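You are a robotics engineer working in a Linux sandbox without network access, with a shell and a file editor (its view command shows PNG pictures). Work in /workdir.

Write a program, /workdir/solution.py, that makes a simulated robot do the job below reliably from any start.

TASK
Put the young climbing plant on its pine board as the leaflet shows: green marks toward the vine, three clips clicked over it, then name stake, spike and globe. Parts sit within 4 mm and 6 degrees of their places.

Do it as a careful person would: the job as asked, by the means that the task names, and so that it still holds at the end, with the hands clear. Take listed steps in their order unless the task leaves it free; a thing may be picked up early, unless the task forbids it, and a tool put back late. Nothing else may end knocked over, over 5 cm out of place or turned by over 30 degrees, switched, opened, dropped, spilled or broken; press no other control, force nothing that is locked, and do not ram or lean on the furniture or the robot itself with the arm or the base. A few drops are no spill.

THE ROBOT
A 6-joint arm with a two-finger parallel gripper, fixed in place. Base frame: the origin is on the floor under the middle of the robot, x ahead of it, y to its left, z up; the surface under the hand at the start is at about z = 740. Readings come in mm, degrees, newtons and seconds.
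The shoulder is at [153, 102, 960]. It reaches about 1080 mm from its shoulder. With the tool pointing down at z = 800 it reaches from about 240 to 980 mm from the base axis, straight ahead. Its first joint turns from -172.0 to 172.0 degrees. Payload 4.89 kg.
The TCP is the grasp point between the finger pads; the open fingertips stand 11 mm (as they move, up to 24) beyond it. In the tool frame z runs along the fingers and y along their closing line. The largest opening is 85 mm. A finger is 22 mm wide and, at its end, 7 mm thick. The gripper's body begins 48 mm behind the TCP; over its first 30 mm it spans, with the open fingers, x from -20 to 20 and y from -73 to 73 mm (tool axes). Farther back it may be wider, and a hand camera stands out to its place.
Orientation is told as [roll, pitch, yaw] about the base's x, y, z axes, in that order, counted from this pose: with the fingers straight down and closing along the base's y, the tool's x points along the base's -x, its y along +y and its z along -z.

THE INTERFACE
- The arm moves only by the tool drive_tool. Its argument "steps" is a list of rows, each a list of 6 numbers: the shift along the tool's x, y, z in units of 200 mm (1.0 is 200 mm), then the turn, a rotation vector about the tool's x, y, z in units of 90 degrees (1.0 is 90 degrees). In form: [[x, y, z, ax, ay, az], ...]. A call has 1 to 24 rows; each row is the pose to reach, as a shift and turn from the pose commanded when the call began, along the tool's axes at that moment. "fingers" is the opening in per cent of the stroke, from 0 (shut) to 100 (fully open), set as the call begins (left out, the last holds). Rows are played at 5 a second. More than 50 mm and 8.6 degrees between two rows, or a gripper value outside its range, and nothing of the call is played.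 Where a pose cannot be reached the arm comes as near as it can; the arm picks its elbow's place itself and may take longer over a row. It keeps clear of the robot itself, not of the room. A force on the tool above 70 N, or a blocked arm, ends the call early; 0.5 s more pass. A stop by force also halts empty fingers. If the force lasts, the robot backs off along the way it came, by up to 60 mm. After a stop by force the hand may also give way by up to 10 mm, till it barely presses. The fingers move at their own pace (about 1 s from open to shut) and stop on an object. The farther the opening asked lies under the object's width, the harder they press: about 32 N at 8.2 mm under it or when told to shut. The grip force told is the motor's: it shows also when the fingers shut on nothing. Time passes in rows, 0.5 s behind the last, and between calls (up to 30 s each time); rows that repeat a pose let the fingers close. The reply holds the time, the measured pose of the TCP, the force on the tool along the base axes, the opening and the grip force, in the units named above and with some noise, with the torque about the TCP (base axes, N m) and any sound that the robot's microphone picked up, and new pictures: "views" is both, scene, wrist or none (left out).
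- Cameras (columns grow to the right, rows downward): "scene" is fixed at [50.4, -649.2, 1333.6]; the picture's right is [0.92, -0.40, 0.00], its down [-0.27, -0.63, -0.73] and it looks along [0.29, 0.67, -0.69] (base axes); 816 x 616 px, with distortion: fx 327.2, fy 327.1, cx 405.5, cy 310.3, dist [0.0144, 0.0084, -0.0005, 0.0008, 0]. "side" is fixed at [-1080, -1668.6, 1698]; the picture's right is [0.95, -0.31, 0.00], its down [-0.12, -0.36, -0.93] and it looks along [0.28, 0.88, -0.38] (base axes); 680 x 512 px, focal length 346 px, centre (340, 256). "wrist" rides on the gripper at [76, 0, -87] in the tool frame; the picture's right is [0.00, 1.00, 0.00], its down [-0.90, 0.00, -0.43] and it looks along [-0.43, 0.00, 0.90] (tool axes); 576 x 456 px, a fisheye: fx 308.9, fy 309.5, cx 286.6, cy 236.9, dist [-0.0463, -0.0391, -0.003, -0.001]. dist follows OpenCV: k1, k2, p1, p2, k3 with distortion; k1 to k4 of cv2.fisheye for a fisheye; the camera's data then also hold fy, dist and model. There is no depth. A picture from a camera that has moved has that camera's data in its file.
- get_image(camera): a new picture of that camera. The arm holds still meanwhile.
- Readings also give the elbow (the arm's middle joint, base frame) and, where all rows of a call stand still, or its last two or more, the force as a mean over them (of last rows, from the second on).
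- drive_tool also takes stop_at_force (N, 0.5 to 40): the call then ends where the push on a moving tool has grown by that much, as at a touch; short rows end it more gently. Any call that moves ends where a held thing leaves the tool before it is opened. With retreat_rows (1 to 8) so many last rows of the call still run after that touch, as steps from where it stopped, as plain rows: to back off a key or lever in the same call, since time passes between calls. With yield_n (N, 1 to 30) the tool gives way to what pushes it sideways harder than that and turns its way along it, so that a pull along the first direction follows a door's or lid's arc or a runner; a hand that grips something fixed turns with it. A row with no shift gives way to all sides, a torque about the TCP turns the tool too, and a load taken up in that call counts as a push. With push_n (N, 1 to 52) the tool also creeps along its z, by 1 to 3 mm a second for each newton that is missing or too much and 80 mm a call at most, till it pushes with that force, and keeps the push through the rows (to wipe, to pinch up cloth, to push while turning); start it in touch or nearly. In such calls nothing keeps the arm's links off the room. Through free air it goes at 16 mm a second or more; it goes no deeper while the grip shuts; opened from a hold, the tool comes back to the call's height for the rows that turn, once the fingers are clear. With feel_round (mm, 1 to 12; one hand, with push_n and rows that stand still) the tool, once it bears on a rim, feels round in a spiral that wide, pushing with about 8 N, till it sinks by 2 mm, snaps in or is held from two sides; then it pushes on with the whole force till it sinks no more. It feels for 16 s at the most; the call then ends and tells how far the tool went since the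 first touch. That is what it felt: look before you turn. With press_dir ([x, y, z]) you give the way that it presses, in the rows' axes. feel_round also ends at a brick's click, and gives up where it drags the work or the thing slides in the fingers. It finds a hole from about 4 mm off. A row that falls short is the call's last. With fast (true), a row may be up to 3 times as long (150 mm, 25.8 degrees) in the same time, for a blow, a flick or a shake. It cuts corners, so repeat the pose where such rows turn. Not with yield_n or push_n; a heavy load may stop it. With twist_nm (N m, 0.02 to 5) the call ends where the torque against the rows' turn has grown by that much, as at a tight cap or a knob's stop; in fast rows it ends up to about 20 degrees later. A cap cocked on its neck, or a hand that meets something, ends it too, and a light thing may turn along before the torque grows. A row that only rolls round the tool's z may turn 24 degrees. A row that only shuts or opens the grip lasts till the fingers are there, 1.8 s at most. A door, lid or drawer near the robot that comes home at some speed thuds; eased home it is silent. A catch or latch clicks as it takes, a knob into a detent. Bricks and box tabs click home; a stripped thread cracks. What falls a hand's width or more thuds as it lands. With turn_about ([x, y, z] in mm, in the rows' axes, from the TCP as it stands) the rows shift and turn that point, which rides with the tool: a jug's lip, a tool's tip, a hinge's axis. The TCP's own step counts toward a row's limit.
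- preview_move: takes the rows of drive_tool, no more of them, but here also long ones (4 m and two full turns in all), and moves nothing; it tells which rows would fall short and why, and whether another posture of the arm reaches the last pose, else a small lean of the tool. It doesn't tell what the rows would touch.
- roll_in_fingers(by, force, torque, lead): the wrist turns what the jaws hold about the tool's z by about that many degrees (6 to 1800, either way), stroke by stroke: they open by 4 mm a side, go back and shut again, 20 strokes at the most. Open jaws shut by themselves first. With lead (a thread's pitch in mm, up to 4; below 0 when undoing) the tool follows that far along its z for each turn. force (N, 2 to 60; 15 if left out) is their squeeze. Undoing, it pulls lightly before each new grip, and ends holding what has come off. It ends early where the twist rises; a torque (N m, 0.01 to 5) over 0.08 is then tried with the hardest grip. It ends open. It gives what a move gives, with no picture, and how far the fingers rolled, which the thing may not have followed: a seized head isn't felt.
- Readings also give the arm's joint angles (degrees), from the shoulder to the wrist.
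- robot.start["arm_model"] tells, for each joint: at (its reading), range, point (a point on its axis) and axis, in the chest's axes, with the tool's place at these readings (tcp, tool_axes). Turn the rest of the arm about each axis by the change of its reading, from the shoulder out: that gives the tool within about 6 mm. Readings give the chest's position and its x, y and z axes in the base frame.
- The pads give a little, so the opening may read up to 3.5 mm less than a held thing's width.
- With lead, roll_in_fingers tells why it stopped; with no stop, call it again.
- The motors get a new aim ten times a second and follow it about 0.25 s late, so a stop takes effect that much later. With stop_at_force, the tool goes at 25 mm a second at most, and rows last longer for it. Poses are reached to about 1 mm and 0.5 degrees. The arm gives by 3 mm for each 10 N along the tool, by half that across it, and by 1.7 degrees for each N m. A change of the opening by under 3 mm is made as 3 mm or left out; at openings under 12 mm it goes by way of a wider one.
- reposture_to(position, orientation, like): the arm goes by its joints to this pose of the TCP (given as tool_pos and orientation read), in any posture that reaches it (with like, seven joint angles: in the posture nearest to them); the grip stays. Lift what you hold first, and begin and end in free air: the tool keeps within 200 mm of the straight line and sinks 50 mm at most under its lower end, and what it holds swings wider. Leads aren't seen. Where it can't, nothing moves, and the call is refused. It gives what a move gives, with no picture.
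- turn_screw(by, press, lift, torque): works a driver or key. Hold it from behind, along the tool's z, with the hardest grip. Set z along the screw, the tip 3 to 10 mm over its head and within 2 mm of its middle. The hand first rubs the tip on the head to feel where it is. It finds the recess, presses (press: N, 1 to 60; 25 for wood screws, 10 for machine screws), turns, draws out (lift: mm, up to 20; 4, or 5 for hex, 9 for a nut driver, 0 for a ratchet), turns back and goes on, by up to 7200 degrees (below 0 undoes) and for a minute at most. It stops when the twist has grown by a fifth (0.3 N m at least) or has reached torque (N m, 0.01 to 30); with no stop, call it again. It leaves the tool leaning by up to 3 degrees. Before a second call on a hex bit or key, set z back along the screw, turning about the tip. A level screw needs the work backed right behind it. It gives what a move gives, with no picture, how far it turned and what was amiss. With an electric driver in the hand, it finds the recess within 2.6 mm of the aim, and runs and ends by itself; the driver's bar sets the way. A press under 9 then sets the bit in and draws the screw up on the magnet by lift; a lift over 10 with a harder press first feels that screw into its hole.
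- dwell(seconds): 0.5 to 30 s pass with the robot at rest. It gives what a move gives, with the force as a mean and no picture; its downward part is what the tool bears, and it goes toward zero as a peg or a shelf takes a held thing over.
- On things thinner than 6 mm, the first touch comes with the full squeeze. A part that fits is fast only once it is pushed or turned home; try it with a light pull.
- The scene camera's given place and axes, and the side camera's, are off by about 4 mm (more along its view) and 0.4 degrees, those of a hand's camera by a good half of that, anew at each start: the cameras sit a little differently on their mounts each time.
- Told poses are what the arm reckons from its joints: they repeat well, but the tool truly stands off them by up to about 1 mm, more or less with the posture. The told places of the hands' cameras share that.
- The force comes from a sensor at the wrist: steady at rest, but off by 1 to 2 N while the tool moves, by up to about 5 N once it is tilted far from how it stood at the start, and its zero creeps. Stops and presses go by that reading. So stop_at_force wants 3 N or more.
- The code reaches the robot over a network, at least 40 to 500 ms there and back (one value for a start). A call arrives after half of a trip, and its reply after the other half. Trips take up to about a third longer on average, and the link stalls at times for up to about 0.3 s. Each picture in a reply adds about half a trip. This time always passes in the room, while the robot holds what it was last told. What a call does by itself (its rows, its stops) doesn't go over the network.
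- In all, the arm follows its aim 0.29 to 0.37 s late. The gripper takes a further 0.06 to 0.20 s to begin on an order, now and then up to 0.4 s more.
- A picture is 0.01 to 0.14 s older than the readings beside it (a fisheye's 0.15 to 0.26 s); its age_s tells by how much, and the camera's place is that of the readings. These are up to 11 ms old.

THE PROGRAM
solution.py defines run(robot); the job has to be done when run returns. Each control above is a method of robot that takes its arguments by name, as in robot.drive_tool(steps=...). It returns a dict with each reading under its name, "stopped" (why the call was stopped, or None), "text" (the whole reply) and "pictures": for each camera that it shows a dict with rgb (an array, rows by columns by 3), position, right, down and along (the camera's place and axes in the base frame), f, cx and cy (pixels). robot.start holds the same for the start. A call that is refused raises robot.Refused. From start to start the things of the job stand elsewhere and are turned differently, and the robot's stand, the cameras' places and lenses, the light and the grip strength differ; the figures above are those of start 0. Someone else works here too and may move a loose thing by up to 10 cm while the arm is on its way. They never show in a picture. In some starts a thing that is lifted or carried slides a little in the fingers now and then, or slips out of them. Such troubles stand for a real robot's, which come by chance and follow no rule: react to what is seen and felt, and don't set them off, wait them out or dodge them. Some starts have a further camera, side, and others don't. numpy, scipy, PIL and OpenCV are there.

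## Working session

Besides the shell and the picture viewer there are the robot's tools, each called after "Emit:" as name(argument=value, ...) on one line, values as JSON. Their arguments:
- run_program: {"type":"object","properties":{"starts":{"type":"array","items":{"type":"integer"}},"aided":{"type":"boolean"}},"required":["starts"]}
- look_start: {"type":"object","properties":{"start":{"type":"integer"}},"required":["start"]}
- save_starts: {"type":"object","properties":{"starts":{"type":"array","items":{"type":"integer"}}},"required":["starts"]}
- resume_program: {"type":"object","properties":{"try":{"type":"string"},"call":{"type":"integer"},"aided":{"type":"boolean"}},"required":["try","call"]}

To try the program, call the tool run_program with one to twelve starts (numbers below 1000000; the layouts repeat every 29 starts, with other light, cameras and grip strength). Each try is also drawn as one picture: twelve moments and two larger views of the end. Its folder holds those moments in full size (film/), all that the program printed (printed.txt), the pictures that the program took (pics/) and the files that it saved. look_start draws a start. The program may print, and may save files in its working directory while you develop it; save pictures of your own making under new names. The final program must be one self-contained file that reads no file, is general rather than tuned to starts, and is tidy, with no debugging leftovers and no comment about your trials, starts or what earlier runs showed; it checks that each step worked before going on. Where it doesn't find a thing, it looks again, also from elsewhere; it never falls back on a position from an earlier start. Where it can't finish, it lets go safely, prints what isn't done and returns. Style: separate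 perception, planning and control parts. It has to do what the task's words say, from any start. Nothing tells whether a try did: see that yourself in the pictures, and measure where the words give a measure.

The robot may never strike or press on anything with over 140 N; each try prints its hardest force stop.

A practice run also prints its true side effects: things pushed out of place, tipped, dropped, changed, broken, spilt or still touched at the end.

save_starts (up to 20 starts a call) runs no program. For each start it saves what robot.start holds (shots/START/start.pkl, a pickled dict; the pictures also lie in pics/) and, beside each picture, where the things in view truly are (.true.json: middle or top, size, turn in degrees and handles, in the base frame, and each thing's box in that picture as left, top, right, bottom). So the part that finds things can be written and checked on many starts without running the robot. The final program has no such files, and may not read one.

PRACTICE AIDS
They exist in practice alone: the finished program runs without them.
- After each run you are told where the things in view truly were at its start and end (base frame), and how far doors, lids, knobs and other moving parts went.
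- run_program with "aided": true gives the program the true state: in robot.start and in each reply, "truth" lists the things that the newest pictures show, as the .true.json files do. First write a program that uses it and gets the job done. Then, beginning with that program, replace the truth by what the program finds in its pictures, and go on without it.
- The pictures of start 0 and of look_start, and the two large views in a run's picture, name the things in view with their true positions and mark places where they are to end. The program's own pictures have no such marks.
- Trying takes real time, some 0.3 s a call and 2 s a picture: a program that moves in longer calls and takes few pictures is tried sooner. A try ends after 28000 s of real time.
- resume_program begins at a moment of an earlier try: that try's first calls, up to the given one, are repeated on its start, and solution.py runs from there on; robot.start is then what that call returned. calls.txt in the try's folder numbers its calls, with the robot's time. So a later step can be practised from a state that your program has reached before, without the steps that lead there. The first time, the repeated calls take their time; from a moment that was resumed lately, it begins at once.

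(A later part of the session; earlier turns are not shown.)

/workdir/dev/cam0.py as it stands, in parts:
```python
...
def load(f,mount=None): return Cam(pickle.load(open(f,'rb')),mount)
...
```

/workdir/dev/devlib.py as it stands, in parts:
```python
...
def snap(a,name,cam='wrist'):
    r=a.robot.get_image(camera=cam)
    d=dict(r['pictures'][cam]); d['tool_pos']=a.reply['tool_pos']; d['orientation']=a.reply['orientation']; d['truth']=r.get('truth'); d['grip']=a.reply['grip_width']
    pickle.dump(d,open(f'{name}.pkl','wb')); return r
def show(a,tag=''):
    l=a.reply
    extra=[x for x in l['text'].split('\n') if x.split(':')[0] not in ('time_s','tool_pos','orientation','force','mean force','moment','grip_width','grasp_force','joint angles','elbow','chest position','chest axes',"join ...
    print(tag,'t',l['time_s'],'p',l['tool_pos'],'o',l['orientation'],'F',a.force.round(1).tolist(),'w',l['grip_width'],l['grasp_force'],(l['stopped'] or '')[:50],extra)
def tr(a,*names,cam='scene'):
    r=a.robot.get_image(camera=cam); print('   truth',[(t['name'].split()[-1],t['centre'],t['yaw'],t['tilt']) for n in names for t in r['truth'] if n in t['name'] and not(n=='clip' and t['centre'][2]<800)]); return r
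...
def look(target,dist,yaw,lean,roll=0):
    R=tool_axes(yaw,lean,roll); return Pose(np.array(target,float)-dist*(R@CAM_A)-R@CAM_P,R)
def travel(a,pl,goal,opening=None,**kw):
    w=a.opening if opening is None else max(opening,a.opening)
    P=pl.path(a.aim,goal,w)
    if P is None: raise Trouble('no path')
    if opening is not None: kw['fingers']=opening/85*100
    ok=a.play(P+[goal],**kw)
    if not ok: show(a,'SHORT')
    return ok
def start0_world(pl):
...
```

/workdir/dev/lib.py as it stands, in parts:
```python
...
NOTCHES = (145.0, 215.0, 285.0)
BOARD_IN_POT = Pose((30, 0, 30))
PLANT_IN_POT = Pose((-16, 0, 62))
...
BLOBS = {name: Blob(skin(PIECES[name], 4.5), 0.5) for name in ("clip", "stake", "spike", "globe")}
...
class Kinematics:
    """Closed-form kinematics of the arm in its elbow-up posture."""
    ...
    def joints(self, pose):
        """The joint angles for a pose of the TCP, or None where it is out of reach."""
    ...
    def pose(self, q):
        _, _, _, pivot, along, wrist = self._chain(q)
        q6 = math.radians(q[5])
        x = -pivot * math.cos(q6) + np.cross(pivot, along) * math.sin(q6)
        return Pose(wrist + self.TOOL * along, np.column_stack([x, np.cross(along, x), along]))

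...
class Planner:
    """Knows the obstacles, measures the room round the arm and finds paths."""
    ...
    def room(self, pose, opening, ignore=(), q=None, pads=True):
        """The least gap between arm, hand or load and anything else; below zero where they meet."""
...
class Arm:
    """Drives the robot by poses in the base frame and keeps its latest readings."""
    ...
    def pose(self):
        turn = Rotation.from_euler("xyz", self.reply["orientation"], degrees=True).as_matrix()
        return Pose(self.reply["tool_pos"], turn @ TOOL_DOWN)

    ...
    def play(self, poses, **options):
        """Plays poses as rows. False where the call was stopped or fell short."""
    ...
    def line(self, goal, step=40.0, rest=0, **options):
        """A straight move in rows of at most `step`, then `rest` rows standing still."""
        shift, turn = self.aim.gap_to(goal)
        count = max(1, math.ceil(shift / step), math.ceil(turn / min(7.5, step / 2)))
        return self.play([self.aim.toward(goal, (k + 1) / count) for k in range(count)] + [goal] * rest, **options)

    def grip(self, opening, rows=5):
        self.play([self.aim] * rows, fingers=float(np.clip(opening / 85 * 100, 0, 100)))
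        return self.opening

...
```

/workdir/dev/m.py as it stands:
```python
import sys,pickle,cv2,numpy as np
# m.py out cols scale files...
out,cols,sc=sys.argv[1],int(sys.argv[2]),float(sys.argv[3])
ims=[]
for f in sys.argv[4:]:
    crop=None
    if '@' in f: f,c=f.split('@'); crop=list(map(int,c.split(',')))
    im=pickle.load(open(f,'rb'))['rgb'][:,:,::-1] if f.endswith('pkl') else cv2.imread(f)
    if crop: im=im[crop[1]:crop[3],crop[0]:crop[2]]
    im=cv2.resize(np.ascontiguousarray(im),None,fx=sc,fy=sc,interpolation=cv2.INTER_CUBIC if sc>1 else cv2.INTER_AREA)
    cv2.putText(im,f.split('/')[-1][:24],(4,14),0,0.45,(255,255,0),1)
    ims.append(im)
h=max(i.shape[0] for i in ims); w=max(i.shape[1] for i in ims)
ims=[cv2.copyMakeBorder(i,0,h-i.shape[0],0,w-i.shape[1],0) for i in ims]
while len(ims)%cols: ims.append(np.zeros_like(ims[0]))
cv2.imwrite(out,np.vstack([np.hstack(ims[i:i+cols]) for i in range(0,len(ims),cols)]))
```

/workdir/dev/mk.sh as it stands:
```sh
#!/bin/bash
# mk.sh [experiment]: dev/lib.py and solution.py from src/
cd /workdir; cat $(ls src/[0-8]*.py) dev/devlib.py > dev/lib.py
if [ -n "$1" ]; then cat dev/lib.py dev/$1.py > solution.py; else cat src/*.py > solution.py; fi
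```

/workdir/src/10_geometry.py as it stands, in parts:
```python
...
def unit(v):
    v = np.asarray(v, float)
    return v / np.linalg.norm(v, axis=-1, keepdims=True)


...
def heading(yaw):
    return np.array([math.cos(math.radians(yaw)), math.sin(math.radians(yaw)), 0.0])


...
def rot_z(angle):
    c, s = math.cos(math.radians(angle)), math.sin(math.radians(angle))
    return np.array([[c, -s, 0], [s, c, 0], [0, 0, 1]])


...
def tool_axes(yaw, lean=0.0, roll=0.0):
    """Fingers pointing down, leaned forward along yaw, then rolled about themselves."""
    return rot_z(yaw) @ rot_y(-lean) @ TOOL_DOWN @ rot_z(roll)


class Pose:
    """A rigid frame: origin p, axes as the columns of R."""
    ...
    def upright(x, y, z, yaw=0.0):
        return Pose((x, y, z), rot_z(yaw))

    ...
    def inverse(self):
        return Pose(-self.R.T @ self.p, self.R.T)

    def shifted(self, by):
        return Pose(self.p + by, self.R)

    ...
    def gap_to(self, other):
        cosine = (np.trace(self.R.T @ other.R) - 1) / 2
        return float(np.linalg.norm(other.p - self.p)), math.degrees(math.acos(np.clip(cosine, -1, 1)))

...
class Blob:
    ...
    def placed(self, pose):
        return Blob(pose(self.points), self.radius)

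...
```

```bash
cd /workdir; cat >> dev/devlib.py <<'EOF'
def settle(a,goal,n=2):
    for _ in range(n):
        err=goal.p-a.pose.p; rot=goal.R@a.pose.R.T
        if np.linalg.norm(err)<0.6 and a.pose.gap_to(goal)[1]<0.4: break
        a.line(Pose(a.aim.p+err,rot@a.aim.R),step=5,rest=1)
def truth(a,*names,cam='scene'):
    r=tr(a,*names,cam=cam); return [[t for t in r['truth'] if n in t['name']] for n in names]
def grasp_at(point,depth,yaw,lean,roll=0):
    R=tool_axes(yaw,lean,roll); return Pose(np.array(point,float)-depth*R[:,2],R)
def back(P,d): return P.shifted(-d*P.R[:,2])
def world0(pl):
    start0_world(pl); T=pl.things
    T['pot']=BLOBS['pot'].placed(Pose.upright(581,-280,749)); T['plant']=BLOBS['plant'].placed(Pose.upright(571,-30.4,749,-1))
EOF
cat > dev/e13.py <<'EOF'
def run(robot):
    a=Arm(robot); pl=Planner(Kinematics(robot.start)); world0(pl); T=pl.things
    pot=Pose.upright(581,-280,749,-1)
    def rim(t): return Pose.upright(581,-280,749,t)@Pose((75,0,136),tool_axes(-90,0))
    b0=-150
    print([ (t,round(pl.room(rim(t),28,ignore=('pot',)))) for t in range(-180,180,20) if pl.kin.joints(rim(t)) is not None])
    def rim(t): return Pose.upright(581,-280,749,t)@Pose((75,0,136),tool_axes(90,0))
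    print([ (t,round(pl.room(rim(t),28,ignore=('pot',)))) for t in range(-180,180,20) if pl.kin.joints(rim(t)) is not None])
    travel(a,pl,rim(b0).shifted(Z*50),28); a.line(rim(b0),step=15,rest=1); a.grip(0,6); show(a)
    a.play([rim(b0+t) for t in np.linspace(4,65,17)]); show(a); a.grip(28); a.line(a.aim.shifted(Z*60))
    t=truth(a,'nursery')[0][0]; pot=Pose.upright(*t['centre'][:2],749,t['yaw']+90); T['pot']=BLOBS['pot'].placed(pot)
    for k,(yaw,lean) in enumerate([(0,-20),(60,0),(-60,0)]):
        travel(a,pl,look(pot((0,0,108)),210,yaw,lean),85); a.play([a.aim]); snap(a,f'pot{k}')
    # board
    B=Pose((431,-66,767),np.column_stack([-Z,heading(179),heading(89)]))@Pose((0,0,-200)); assert np.linalg.det(B.R)>0
    g=grasp_at((0,0,170),14,0,45)
    travel(a,pl,back(B@g,70),50); snap(a,'b0'); a.line(B@g,step=15,rest=1); a.grip(0,6); show(a); snap(a,'b1')
    a.line(a.aim.shifted(Z*70),step=15); del T['board']; pl.load=BLOBS['board'].placed(g.inverse())
    S=pot@BOARD_IN_POT; travel(a,pl,(S@g).shifted(Z*110)); a.line((S@g).shifted(Z*90),rest=1); settle(a,a.aim); snap(a,'b2'); tr(a,'pine')
    a.line(a.aim.shifted(-Z*95),step=4,stop_at_force=6); show(a); tr(a,'pine','nursery')
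    a.grip(50); a.line(back(a.aim,70)); snap(a,'b3'); pl.load=None; T['board']=BLOBS['board'].placed(S); tr(a,'pine','nursery')
    # plant
    P=Pose.upright(571,-30.4,749,-1); g=grasp_at((22,0,66.5),19,0,45)
    travel(a,pl,(P@g).shifted(P.R@(-60,0,40)),24); snap(a,'p0'); a.line(P@g,step=10,rest=1); a.grip(1,6); show(a); snap(a,'p1')
    a.line(a.aim.shifted(Z*50),step=10); del T['plant']; pl.load=BLOBS['plant'].placed(g.inverse())
    S=pot@PLANT_IN_POT; travel(a,pl,(S@g).shifted(S.R@(-50,0,85))); a.line((S@g).shifted(S.R@(-2,0,60)),step=15,rest=1); snap(a,'p2'); tr(a,'climb')
    a.line((S@g).shifted(S.R@(-1,0,15)),step=4,stop_at_force=5); show(a); a.line((S@g).shifted(-Z*3),step=4,stop_at_force=4); show(a); tr(a,'climb','nursery')
    a.grip(20); a.line(back(a.aim,60),step=15); snap(a,'p3'); tr(a,'climb','nursery','pine')
EOF
dev/mk.sh e13
```

```text
(no output)
```

Emit:
run_program(starts=[0], aided=true)

```text
start 0: the program ran to its end; ended at 133 s after 52 calls; force stops 0; side effects: none; picture: runs/020_start0/film.png
truly, at the start (base frame, mm): filled nursery pot middle [581.0, -280.0, 811.0], turned -91.0 degrees; notched pine board middle [431.0, -66.0, 767.0], turned -1.0 degrees; young climbing plant middle [580.0, -30.0, 918.0], turned -91.0 degrees; white name stake middle [435.0, -627.0, 797.0], turned -91.0 degrees; clay watering spike middle [668.0, -480.0, 788.0], turned 149.0 degrees; blue watering globe middle [529.0, -553.0, 797.0], turned -31.0 degrees; green vine clip middle [478.0, -397.0, 756.0], turned -158.0 degrees; green vine clip middle [482.0, -483.0, 756.0], turned -44.0 degrees; green vine clip middle [366.0, -449.0, 754.0], turned -92.0 degrees; staking kit board middle [536.0, -279.0, 761.0],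 turned -91.0 degrees; staking leaflet middle [905.0, -414.0, 873.0], turned -104.0 degrees
truly, at the end (base frame, mm): filled nursery pot middle [582.0, -281.0, 811.0], turned -27.0 degrees; notched pine board middle [595.0, -255.0, 979.0], turned -27.0 degrees; young climbing plant middle [579.0, -288.0, 980.0], turned -27.0 degrees; white name stake middle [435.0, -627.0, 797.0], turned -91.0 degrees; clay watering spike middle [668.0, -480.0, 788.0], turned 149.0 degrees; blue watering globe middle [529.0, -553.0, 797.0], turned -31.0 degrees; green vine clip middle [478.0, -397.0, 756.0], turned -158.0 degrees; green vine clip middle [482.0, -483.0, 756.0], turned -44.0 degrees; green vine clip middle [366.0, -449.0, 754.0], turned -92.0 degrees; staking kit board middle [536.0, -279.0, 761.0], turned -91.0 degrees; staking leaflet middle [905.0, -414.0, 873.0], turned -104.0 degrees
truly, parts that move: mailer left front ear turns from 90 (shut) to 0 (open) degrees: -0 at the start, -0 to -0 on the way, -0 at the end; mailer front wall turns from 90 (shut) to 0 (open) degrees: 0 at the start, 0 to 0 on the way, 0 at the end; mailer left inner wall turns from 90 (shut) to 0 (open) degrees: 0 at the start, 0 to 0 on the way, 0 at the end; mailer left outer wall turns from 90 (shut) to 0 (open) degrees: -0 at the start, -0 to -0 on the way, -0 at the end
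[(-180, 60), (-160, 60), (-120, 60), (-100, 60), (-80, 60), (-60, 60), (-40, 60), (-20, 60), (0, 60), (20, 29), (40, 16), (60, 27), (80, 5), (100, 16), (120, 22), (140, 49), (160, 60)]
[(-180, 60), (-160, 60), (-140, 60), (-120, 60), (-100, 60), (-80, 60), (-60, 60), (-40, 60), (-20, 60), (0, 60), (20, 51), (40, 39), (80, 5), (100, 16), (120, 20), (140, 21), (160, 37)]
 t 7.4 p [515.8, -317.7, 884.7] o [0.7, 0.0, -60.2] F [1.1, 0.4, 0.4] w 4.8 30.0  []
 t 11.6 p [587.5, -354.9, 885.1] o [0.7, 0.2, 4.6] F [0.7, 1.2, 0.6] w 4.8 30.3  []
   truth [('pot', [582.0, -281.0, 811.0], -27.0, 0)]
 t 45.5 p [430.6, -86.2, 777.4] o [0.3, 44.8, 89.1] F [-0.9, 2.7, -0.3] w 29.9 31.9  []
   truth [('board', [596.0, -254.0, 1068.0], -27.0, 90)]
 t 68.6 p [591.1, -263.5, 959.3] o [0.1, -45.0, 63.0] F [-0.3, -3.8, -2.0] w 29.9 31.1 stopped in row 24: the force on the tool changed b []
   truth [('board', [596.0, -254.0, 979.0], -27.0, 90), ('pot', [582.0, -281.0, 811.0], -27.0, 0)]
   truth [('board', [595.0, -255.0, 979.0], -27.0, 90), ('pot', [582.0, -281.0, 811.0], -27.0, 0)]
 t 95.5 p [580.0, -30.2, 829.0] o [-0.2, -44.9, -1.0] F [-0.5, -3.4, -1.5] w 6.0 30.6  []
   truth [('plant', [578.0, -289.0, 1040.0], -27.0, 0)]
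 t 126.3 p [578.3, -288.8, 905.9] o [-0.1, -45.0, 63.2] F [-0.5, -3.6, -2.8] w 6.0 31.2  []
 t 128.3 p [578.9, -287.8, 891.0] o [-0.1, -45.0, 63.2] F [-0.5, -3.5, -1.3] w 6.0 30.4 stopped in row 5: the force on the tool changed by []
   truth [('plant', [579.0, -287.0, 980.0], -27.0, 0), ('pot', [582.0, -281.0, 811.0], -27.0, 0)]
   truth [('plant', [579.0, -288.0, 980.0], -27.0, 0), ('pot', [582.0, -281.0, 811.0], -27.0, 0), ('board', [595.0, -255.0, 979.0], -27.0, 90)]
```

```bash
cd /workdir; R=runs/020_start0; python3 dev/m.py v/a.png 4 0.85 $R/b0.pkl $R/b1.pkl $R/b2.pkl $R/b3.pkl $R/p0.pkl $R/p1.pkl $R/p2.pkl $R/p3.pkl $R/pot0.pkl $R/pot1.pkl $R/pot2.pkl; tail -5 $R/calls.txt; python3 -c "
import pickle,glob
for f in glob.glob('$R/*.pkl'):
  for t in pickle.load(open(f,'rb'))['truth']:
    if 'mail' in t['name']: print(f,t)
" | head -3
```

```text
48 128.5 s get_image
49 130.6 s drive_tool
50 132.4 s drive_tool
51 132.6 s get_image
52 132.8 s get_image
runs/020_start0/p1.pkl {'name': 'mailer left front ear', 'centre': [637.0, -119.0, 426.0], 'handles': [[641.0, -99.0, 426.0]], 'moves': 'turns', 'axis': [1.0, 0.0, 0.0], 'pivot': [635.0, -145.0, 426.0], 'now': -0.0, 'shut_open': [90.0, 0.0]}
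runs/020_start0/p1.pkl {'name': 'mailer left inner wall', 'centre': [725.0, -41.0, 426.0], 'handles': [[725.0, -17.0, 426.0]], 'moves': 'turns', 'axis': [1.0, 0.0, 0.0], 'pivot': [725.0, -72.0, 426.0], 'now': 0.0, 'shut_open': [90.0, 0.0]}
runs/020_start0/p1.pkl {'name': 'mailer left outer wall', 'centre': [725.0, -110.0, 426.0], 'moves': 'turns', 'axis': [1.0, 0.0, 0.0], 'pivot': [725.0, -141.0, 426.0], 'now': -0.0, 'shut_open': [90.0, 0.0]}
```

View /workdir/v/a.png

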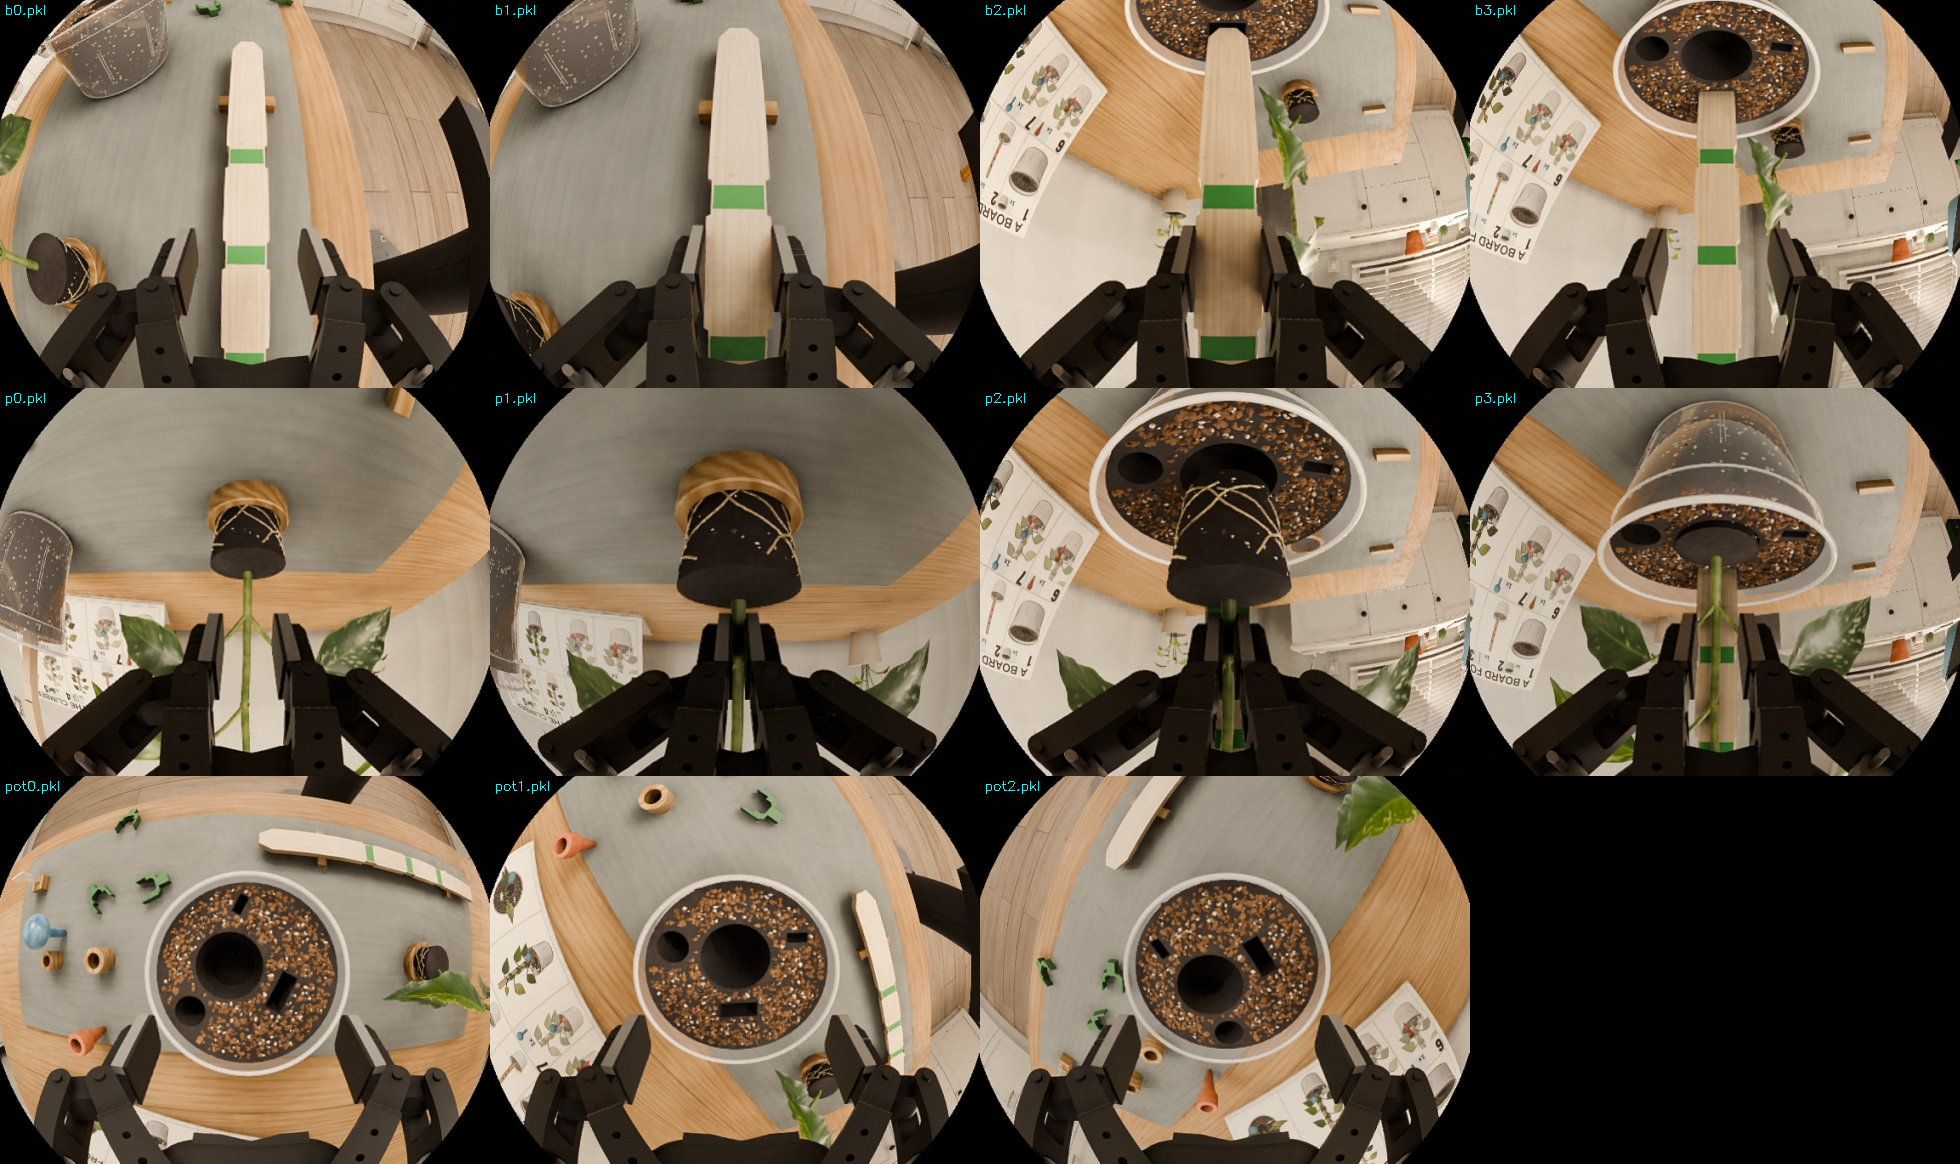

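```bash
cd /workdir; cat > dev/e14.py <<'EOF'
PINCH=[((21.8,-3.6,22.6),(-124.5,61.4,0),45.1),((30.8,9.4,-1.1),(-116.5,88.5,22.4),52.4),((26.0,15.2,16.7),(-105.4,66.8,1.2),45.6)]
def slant(x,y,yaw): return Pose((x,y,0),rot_z(yaw))@Pose((-21,13.3,0))
def board_pose(a):
    t=truth(a,'pine')[0][0]; pot=POT; tip=pot((30,0,30)); z=unit(np.array(t['centre'])-tip); y=unit(np.cross(z,pot.R[:,0])); return Pose(tip,np.column_stack([np.cross(y,z),y,z]))
POT=Pose.upright(581.8,-281.2,749,63)
def fit_clip(a,pl,k,C,name):
    T=pl.things; g=grasp_at((-13,0,2.5),23.5,0,45)
    travel(a,pl,back(C@g,60),26); snap(a,f'c{k}0'); a.line(back(C@g,12)); settle(a,a.aim); a.line(C@g,step=6,rest=1); a.grip(0,6); show(a,'grasp')
    a.line(a.aim.shifted(Z*50),step=15); T.pop(name,None); pl.load=BLOBS['clip'].placed(g.inverse())
    N=board_pose(a)@Pose((0,0,NOTCHES[k]))
    travel(a,pl,N@slant(-45,-13.3,0)@g); a.line(N@slant(-20,-13.3,0)@g,rest=1); settle(a,a.aim); snap(a,f'c{k}1')
    for p in ((-12,-15.5,12),(-3.2,-15.5,12),(-3.2,-11.5,12),(-3.2,-11.5,6),(-3.2,-11.8,0),(0,-13.3,0),(6.7,-13.3,0),(9,-13.3,0),(11,-13.3,0)):
        a.line(N@slant(*p)@g,step=4,rest=2); show(a,str(p))
    snap(a,f'c{k}2'); tr(a,'clip','pine','nursery')
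    a.grip(26); a.line(a.aim.shifted(N.R@(-45,0,0)),step=12); pl.load=None; snap(a,f'c{k}3'); tr(a,'clip','pine','nursery','climb')
def pinch(a,pl,k,POT):
    cl=[t for t in truth(a,'clip')[0] if abs(t['centre'][2]-779-NOTCHES[k])<10][0]
    E=Pose.upright(*cl['centre'],cl['yaw']+90)@Pose((-21,0,0)); off,ax,w=PINCH[k]; G=E@Pose(off,tool_axes(*ax))
    print('room',pl.room(G,w+10,ignore=('board',)),pl.room(back(G,110),w+10),pl.kin.joints(G))
    travel(a,pl,back(G,110),w+10); snap(a,f'c{k}4'); a.line(back(G,35),step=15,rest=1); settle(a,a.aim); snap(a,f'c{k}5'); a.line(G,step=6,rest=2); show(a); snap(a,f'c{k}6'); tr(a,'clip','pine','nursery','climb')
    n=len(a.sounds)
    for c in (w-5,w-8,0):
        a.grip(c,6); show(a,f'cmd {c}')
        if len(a.sounds)>n: break
    snap(a,f'c{k}7'); a.grip(w+10); a.line(back(G,110),step=12); tr(a,'clip','pine','nursery','climb')
def setup(robot):
    a=Arm(robot); pl=Planner(Kinematics(robot.start)); world0(pl); T=pl.things
    T['pot']=BLOBS['pot'].placed(POT); T['board']=BLOBS['board'].placed(POT@BOARD_IN_POT); T['plant']=BLOBS['plant'].placed(POT@PLANT_IN_POT)
    return a,pl
def run(robot):
    a,pl=setup(robot)
    fit_clip(a,pl,0,Pose.upright(482,-483,756,46),'c'); pinch(a,pl,0,POT)
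    fit_clip(a,pl,1,Pose.upright(478,-397,756,-68),'c'); pinch(a,pl,1,POT)
EOF
dev/mk.sh e14
```

```text
(no output)
```

Emit:
resume_program(try="runs/020_start0", call=52, aided=true)

```text
start 0: the program crashed; ended at 259 s after 73 calls; force stops 0; side effects: none; picture: runs/021_start0/film.png
truly, at the start (base frame, mm): filled nursery pot middle [581.0, -280.0, 811.0], turned -91.0 degrees; notched pine board middle [431.0, -66.0, 767.0], turned -1.0 degrees; young climbing plant middle [580.0, -30.0, 918.0], turned -91.0 degrees; white name stake middle [435.0, -627.0, 797.0], turned -91.0 degrees; clay watering spike middle [668.0, -480.0, 788.0], turned 149.0 degrees; blue watering globe middle [529.0, -553.0, 797.0], turned -31.0 degrees; green vine clip middle [478.0, -397.0, 756.0], turned -158.0 degrees; green vine clip middle [482.0, -483.0, 756.0], turned -44.0 degrees; green vine clip middle [366.0, -449.0, 754.0], turned -92.0 degrees; staking kit board middle [536.0, -279.0, 761.0], turned -91.0 degrees; staking leaflet middle [905.0, -414.0, 873.0], turned -104.0 degrees
truly, at the end (base frame, mm): filled nursery pot middle [582.0, -283.0, 811.0], turned -26.0 degrees; notched pine board middle [597.0, -254.0, 979.0], turned -26.0 degrees; young climbing plant middle [579.0, -290.0, 980.0], turned -33.0 degrees; white name stake middle [435.0, -627.0, 797.0], turned -91.0 degrees; clay watering spike middle [668.0, -480.0, 788.0], turned 149.0 degrees; blue watering globe middle [529.0, -553.0, 797.0], turned -31.0 degrees; green vine clip middle [591.0, -267.0, 994.0], turned -26.0 degrees; green vine clip middle [591.0, -267.0, 924.0], turned -26.0 degrees; green vine clip middle [366.0, -449.0, 754.0], turned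 -92.0 degrees; staking kit board middle [536.0, -279.0, 761.0], turned -91.0 degrees; staking leaflet middle [905.0, -414.0, 873.0], turned -104.0 degrees
truly, parts that move: mailer left front ear turns from 90 (shut) to 0 (open) degrees: -0 at the start, -0 to -0 on the way, -0 at the end; mailer front wall turns from 90 (shut) to 0 (open) degrees: 0 at the start, 0 to 0 on the way, 0 at the end; mailer left inner wall turns from 90 (shut) to 0 (open) degrees: 0 at the start, 0 to 0 on the way, 0 at the end; mailer left outer wall turns from 90 (shut) to 0 (open) degrees: -0 at the start, -0 to -0 on the way, -0 at the end; mailer right front ear turns from 90 (shut) to 0 (open) degrees: -0 at the start, -0 to -0 on the way, -0 at the end; mailer right inner wall turns from 90 (shut) to 0 (open) degrees: 0 at the start, 0 to 0 on the way, 0 at the end; mailer right outer wall turns from 90 (shut) to 0 (open) degrees: -0 at the start, -0 to -0 on the way, -0 at the end
0, 90)]
(-12, -15.5, 12) t 241.1 p [577.6, -319.6, 1013.1] o [0.0, -45.4, 75.0] F [-0.9, -2.5, -2.7] w 12.0 31.6  []
(-3.2, -15.5, 12) t 242.9 p [580.9, -311.9, 1013.5] o [0.0, -45.4, 75.0] F [-0.8, -3.0, -2.8] w 12.0 32.1  []
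(-3.2, -11.5, 12) t 244.2 p [578.1, -310.5, 1013.5] o [0.0, -45.4, 75.0] F [-0.5, -2.5, -2.8] w 12.0 31.7  []
(-3.2, -11.5, 6) t 246.2 p [573.7, -307.1, 1013.7] o [0.3, -45.5, 68.8] F [-0.4, -3.2, -2.6] w 12.0 31.3  []
(-3.2, -11.8, 0) t 248.3 p [569.5, -304.0, 1013.8] o [0.3, -45.6, 62.7] F [-0.2, -3.4, -2.9] w 12.0 32.3  []
(0, -13.3, 0) t 249.7 p [571.6, -301.7, 1013.9] o [0.3, -45.6, 62.6] F [-0.6, -3.2, -2.6] w 12.0 31.9  []
(6.7, -13.3, 0) t 251.2 p [575.3, -295.6, 1013.7] o [0.3, -45.6, 62.6] F [-0.6, -3.4, -2.7] w 12.0 31.7  []
(9, -13.3, 0) t 252.6 p [575.8, -293.8, 1013.5] o [0.3, -45.6, 62.7] F [-0.7, -3.6, -2.3] w 12.0 31.6  []
(11, -13.3, 0) t 254.0 p [576.7, -292.1, 1013.9] o [0.3, -45.6, 62.7] F [-0.6, -4.2, -2.1] w 12.0 31.8  []
   truth [('clip', [590.0, -266.0, 994.0], -27.0, 91), ('clip', [590.0, -266.0, 924.0], -26.0, 89), ('board', [596.0, -253.0, 979.0], -26.0, 89), ('pot', [582.0, -283.0, 811.0], -26.0, 0)]
   truth [('clip', [591.0, -267.0, 994.0], -26.0, 89), ('clip', [591.0, -267.0, 924.0], -26.0, 89), ('board', [597.0, -254.0, 979.0], -26.0, 89), ('pot', [582.0, -283.0, 811.0], -26.0, 0), ('plant', [579.0, -290.0, 980.0], -33.0, 0)]
   truth [('clip', [591.0, -267.0, 994.0], -26.0, 89), ('clip', [591.0, -267.0, 924.0], -26.0, 89)]
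room 12.511002462964866 -inf [-29.70817616  40.56438696 127.47272774 256.41013834 112.78357408
  23.03019267]
Traceback (most recent call last):
  File "solution.py", line 705, in run
    fit_clip(a,pl,1,Pose.upright(478,-397,756,-68),'c'); pinch(a,pl,1,POT)
                                                         ~~~~~^^^^^^^^^^^^
  File "solution.py", line 692, in pinch
    travel(a,pl,back(G,110),w+10); snap(a,f'c{k}4'); a.line(back(G,35),step=15,rest=1); settle(a,a.aim); snap(a,f'c{k}5'); a.line(G,step=6,rest=2); show(a); snap(a,f'c{k}6'); tr(a,'clip','pine','nursery','climb')
    ~~~~~~^^^^^^^^^^^^^^^^^^^^^^^
  File "solution.py", line 642, in travel
    if P is None: raise Trouble('no path')
                  ^^^^^^^^^^^^^^^^^^^^^^^^
<run_path>.Trouble: no path
```

```bash
cd /workdir; cut -c1-230 runs/021_start0/printed.txt
```

```text
grasp t 145.6 p [461.0, -504.5, 776.0] o [0.5, -45.1, 45.4] F [-0.7, -4.3, -2.1] w 12.0 32.2  []
   truth [('board', [595.0, -255.0, 979.0], -27.0, 90)]
(-12, -15.5, 12) t 157.4 p [577.2, -318.7, 943.2] o [-0.3, -45.0, 75.0] F [-0.6, -3.0, -2.6] w 12.0 31.9  []
(-3.2, -15.5, 12) t 159.2 p [581.6, -310.9, 943.1] o [-0.3, -45.0, 75.0] F [-0.7, -3.1, -2.4] w 12.0 31.6  []
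(-3.2, -11.5, 12) t 160.6 p [577.8, -309.0, 943.2] o [-0.3, -45.0, 75.0] F [-0.5, -3.4, -2.8] w 12.0 32.0  []
(-3.2, -11.5, 6) t 162.6 p [573.3, -305.5, 943.9] o [-0.1, -45.0, 68.9] F [-0.2, -3.2, -2.6] w 12.0 32.0  []
(-3.2, -11.8, 0) t 164.5 p [569.2, -302.6, 943.3] o [0.1, -45.1, 63.0] F [-0.2, -3.7, -2.6] w 12.0 31.5  []
(0, -13.3, 0) t 165.9 p [572.0, -300.6, 943.3] o [0.1, -45.1, 63.0] F [-0.6, -3.7, -2.6] w 12.0 32.8  []
(6.7, -13.3, 0) t 167.5 p [574.8, -294.4, 943.6] o [0.1, -45.1, 63.0] F [-0.6, -3.7, -2.3] w 12.0 31.9  []
(9, -13.3, 0) t 168.9 p [575.6, -292.6, 943.8] o [0.1, -45.1, 63.0] F [-0.7, -3.8, -2.5] w 12.0 32.3  []
(11, -13.3, 0) t 170.3 p [576.9, -291.5, 944.0] o [0.1, -44.9, 63.0] F [-1.9, -5.5, -2.7] w 12.0 31.8  []
   truth [('clip', [591.0, -265.0, 924.0], -27.0, 90), ('board', [598.0, -251.0, 979.0], -27.0, 89), ('pot', [582.0, -281.0, 812.0], -27.0, 0)]
   truth [('clip', [590.0, -265.0, 924.0], -27.0, 89), ('board', [597.0, -251.0, 979.0], -27.0, 89), ('pot', [582.0, -281.0, 811.0], -27.0, 0), ('plant', [579.0, -288.0, 980.0], -27.0, 0)]
   truth [('clip', [590.0, -265.0, 924.0], -27.0, 89)]
room 7.182801851093019 25.275514647116086 [-28.15815483  28.07173992 127.23823872 212.1799905  118.85328942
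  17.48142884]
 t 193.2 p [593.5, -266.2, 947.3] o [0.3, -61.4, -61.7] F [-1.8, 0.6, -1.9] w 54.7 0.1  []
   truth [('clip', [590.0, -265.0, 924.0], -27.0, 89), ('board', [597.0, -251.0, 979.0], -27.0, 89), ('pot', [582.0, -281.0, 811.0], -27.0, 0), ('plant', [579.0, -288.0, 980.0], -27.0, 0)]
cmd 40.1 t 196.1 p [593.3, -266.4, 947.8] o [0.0, -61.4, -61.4] F [-2.0, -0.1, -0.2] w 42.1 5.3  []
cmd 37.1 t 198.3 p [593.2, -266.7, 948.1] o [-0.7, -61.6, -60.8] F [-2.3, -0.2, -0.1] w 40.7 7.9  []
cmd 0 t 201.1 p [594.4, -264.9, 949.1] o [1.0, -61.7, -61.9] F [-1.0, 0.4, 3.0] w 23.9 29.8  ['heard: snap']
   truth [('clip', [582.0, -267.0, 924.0], -31.0, 90), ('board', [588.0, -256.0, 979.0], -31.0, 90), ('pot', [573.0, -282.0, 811.0], -29.0, 0), ('plant', [570.0, -288.0, 980.0], -35.0, 0)]
grasp t 222.5 p [467.2, -369.4, 775.9] o [-0.3, -44.8, -67.8] F [-0.8, 1.0, -0.7] w 12.0 32.7  []
   truth [('board', [595.0, -256.0, 979.0], -29.0, 90)]
(-12, -15.5, 12) t 241.1 p [577.6, -319.6, 1013.1] o [0.0, -45.4, 75.0] F [-0.9, -2.5, -2.7] w 12.0 31.6  []
(-3.2, -15.5, 12) t 242.9 p [580.9, -311.9, 1013.5] o [0.0, -45.4, 75.0] F [-0.8, -3.0, -2.8] w 12.0 32.1  []
(-3.2, -11.5, 12) t 244.2 p [578.1, -310.5, 1013.5] o [0.0, -45.4, 75.0] F [-0.5, -2.5, -2.8] w 12.0 31.7  []
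(-3.2, -11.5, 6) t 246.2 p [573.7, -307.1, 1013.7] o [0.3, -45.5, 68.8] F [-0.4, -3.2, -2.6] w 12.0 31.3  []
(-3.2, -11.8, 0) t 248.3 p [569.5, -304.0, 1013.8] o [0.3, -45.6, 62.7] F [-0.2, -3.4, -2.9] w 12.0 32.3  []
(0, -13.3, 0) t 249.7 p [571.6, -301.7, 1013.9] o [0.3, -45.6, 62.6] F [-0.6, -3.2, -2.6] w 12.0 31.9  []
(6.7, -13.3, 0) t 251.2 p [575.3, -295.6, 1013.7] o [0.3, -45.6, 62.6] F [-0.6, -3.4, -2.7] w 12.0 31.7  []
(9, -13.3, 0) t 252.6 p [575.8, -293.8, 1013.5] o [0.3, -45.6, 62.7] F [-0.7, -3.6, -2.3] w 12.0 31.6  []
(11, -13.3, 0) t 254.0 p [576.7, -292.1, 1013.9] o [0.3, -45.6, 62.7] F [-0.6, -4.2, -2.1] w 12.0 31.8  []
   truth [('clip', [590.0, -266.0, 994.0], -27.0, 91), ('clip', [590.0, -266.0, 924.0], -26.0, 89), ('board', [596.0, -253.0, 979.0], -26.0, 89), ('pot', [582.0, -283.0, 811.0], -26.0, 0)]
   truth [('clip', [591.0, -267.0, 994.0], -26.0, 89), ('clip', [591.0, -267.0, 924.0], -26.0, 89), ('board', [597.0, -254.0, 979.0], -26.0, 89), ('pot', [582.0, -283.0, 811.0], -26.0, 0), ('plant', [579.0, -290.0, 980.0], -33.0, 
   truth [('clip', [591.0, -267.0, 994.0], -26.0, 89), ('clip', [591.0, -267.0, 924.0], -26.0, 89)]
room 12.511002462964866 -inf [-29.70817616  40.56438696 127.47272774 256.41013834 112.78357408
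  23.03019267]
Traceback (most recent call last):
  File "solution.py", line 705, in run
    fit_clip(a,pl,1,Pose.upright(478,-397,756,-68),'c'); pinch(a,pl,1,POT)
                                                         ~~~~~^^^^^^^^^^^^
  File "solution.py", line 692, in pinch
    travel(a,pl,back(G,110),w+10); snap(a,f'c{k}4'); a.line(back(G,35),step=15,rest=1); settle(a,a.aim); snap(a,f'c{k}5'); a.line(G,step=6,rest=2); show(a); snap(a,f'c{k}6'); tr(a,'clip','pine','nursery','climb')
    ~~~~~~^^^^^^^^^^^^^^^^^^^^^^^
  File "solution.py", line 642, in travel
    if P is None: raise Trouble('no path')
                  ^^^^^^^^^^^^^^^^^^^^^^^^
<run_path>.Trouble: no path
```

```bash
cd /workdir; R=runs/021_start0; python3 dev/m.py v/a.png 4 0.85 $R/c0[0-7].pkl $R/c1[0-3].pkl;  python3 dev/m.py v/b.png 3 3 $R/c05.pkl@180,180,400,400 $R/c06.pkl@180,200,400,420 $R/c07.pkl@180,200,400,420; grep -n "get_image" $R/calls.txt | sed -n 18,40p
```

```text
52:52 132.8 s get_image
54:54 138.2 s get_image
61:61 147.4 s get_image
66:66 154.7 s get_image
76:76 170.4 s get_image
77:77 170.7 s get_image
80:80 174.7 s get_image
81:81 175.0 s get_image
82:82 175.2 s get_image
85:85 188.4 s get_image
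87:87 190.7 s get_image
89:89 193.3 s get_image
90:90 193.6 s get_image
94:94 201.3 s get_image
97:97 207.2 s get_image
100:100 217.4 s get_image
105:105 224.2 s get_image
109:109 238.6 s get_image
119:119 254.2 s get_image
120:120 254.5 s get_image
123:123 258.7 s get_image
124:124 258.9 s get_image
125:125 259.3 s get_image
```

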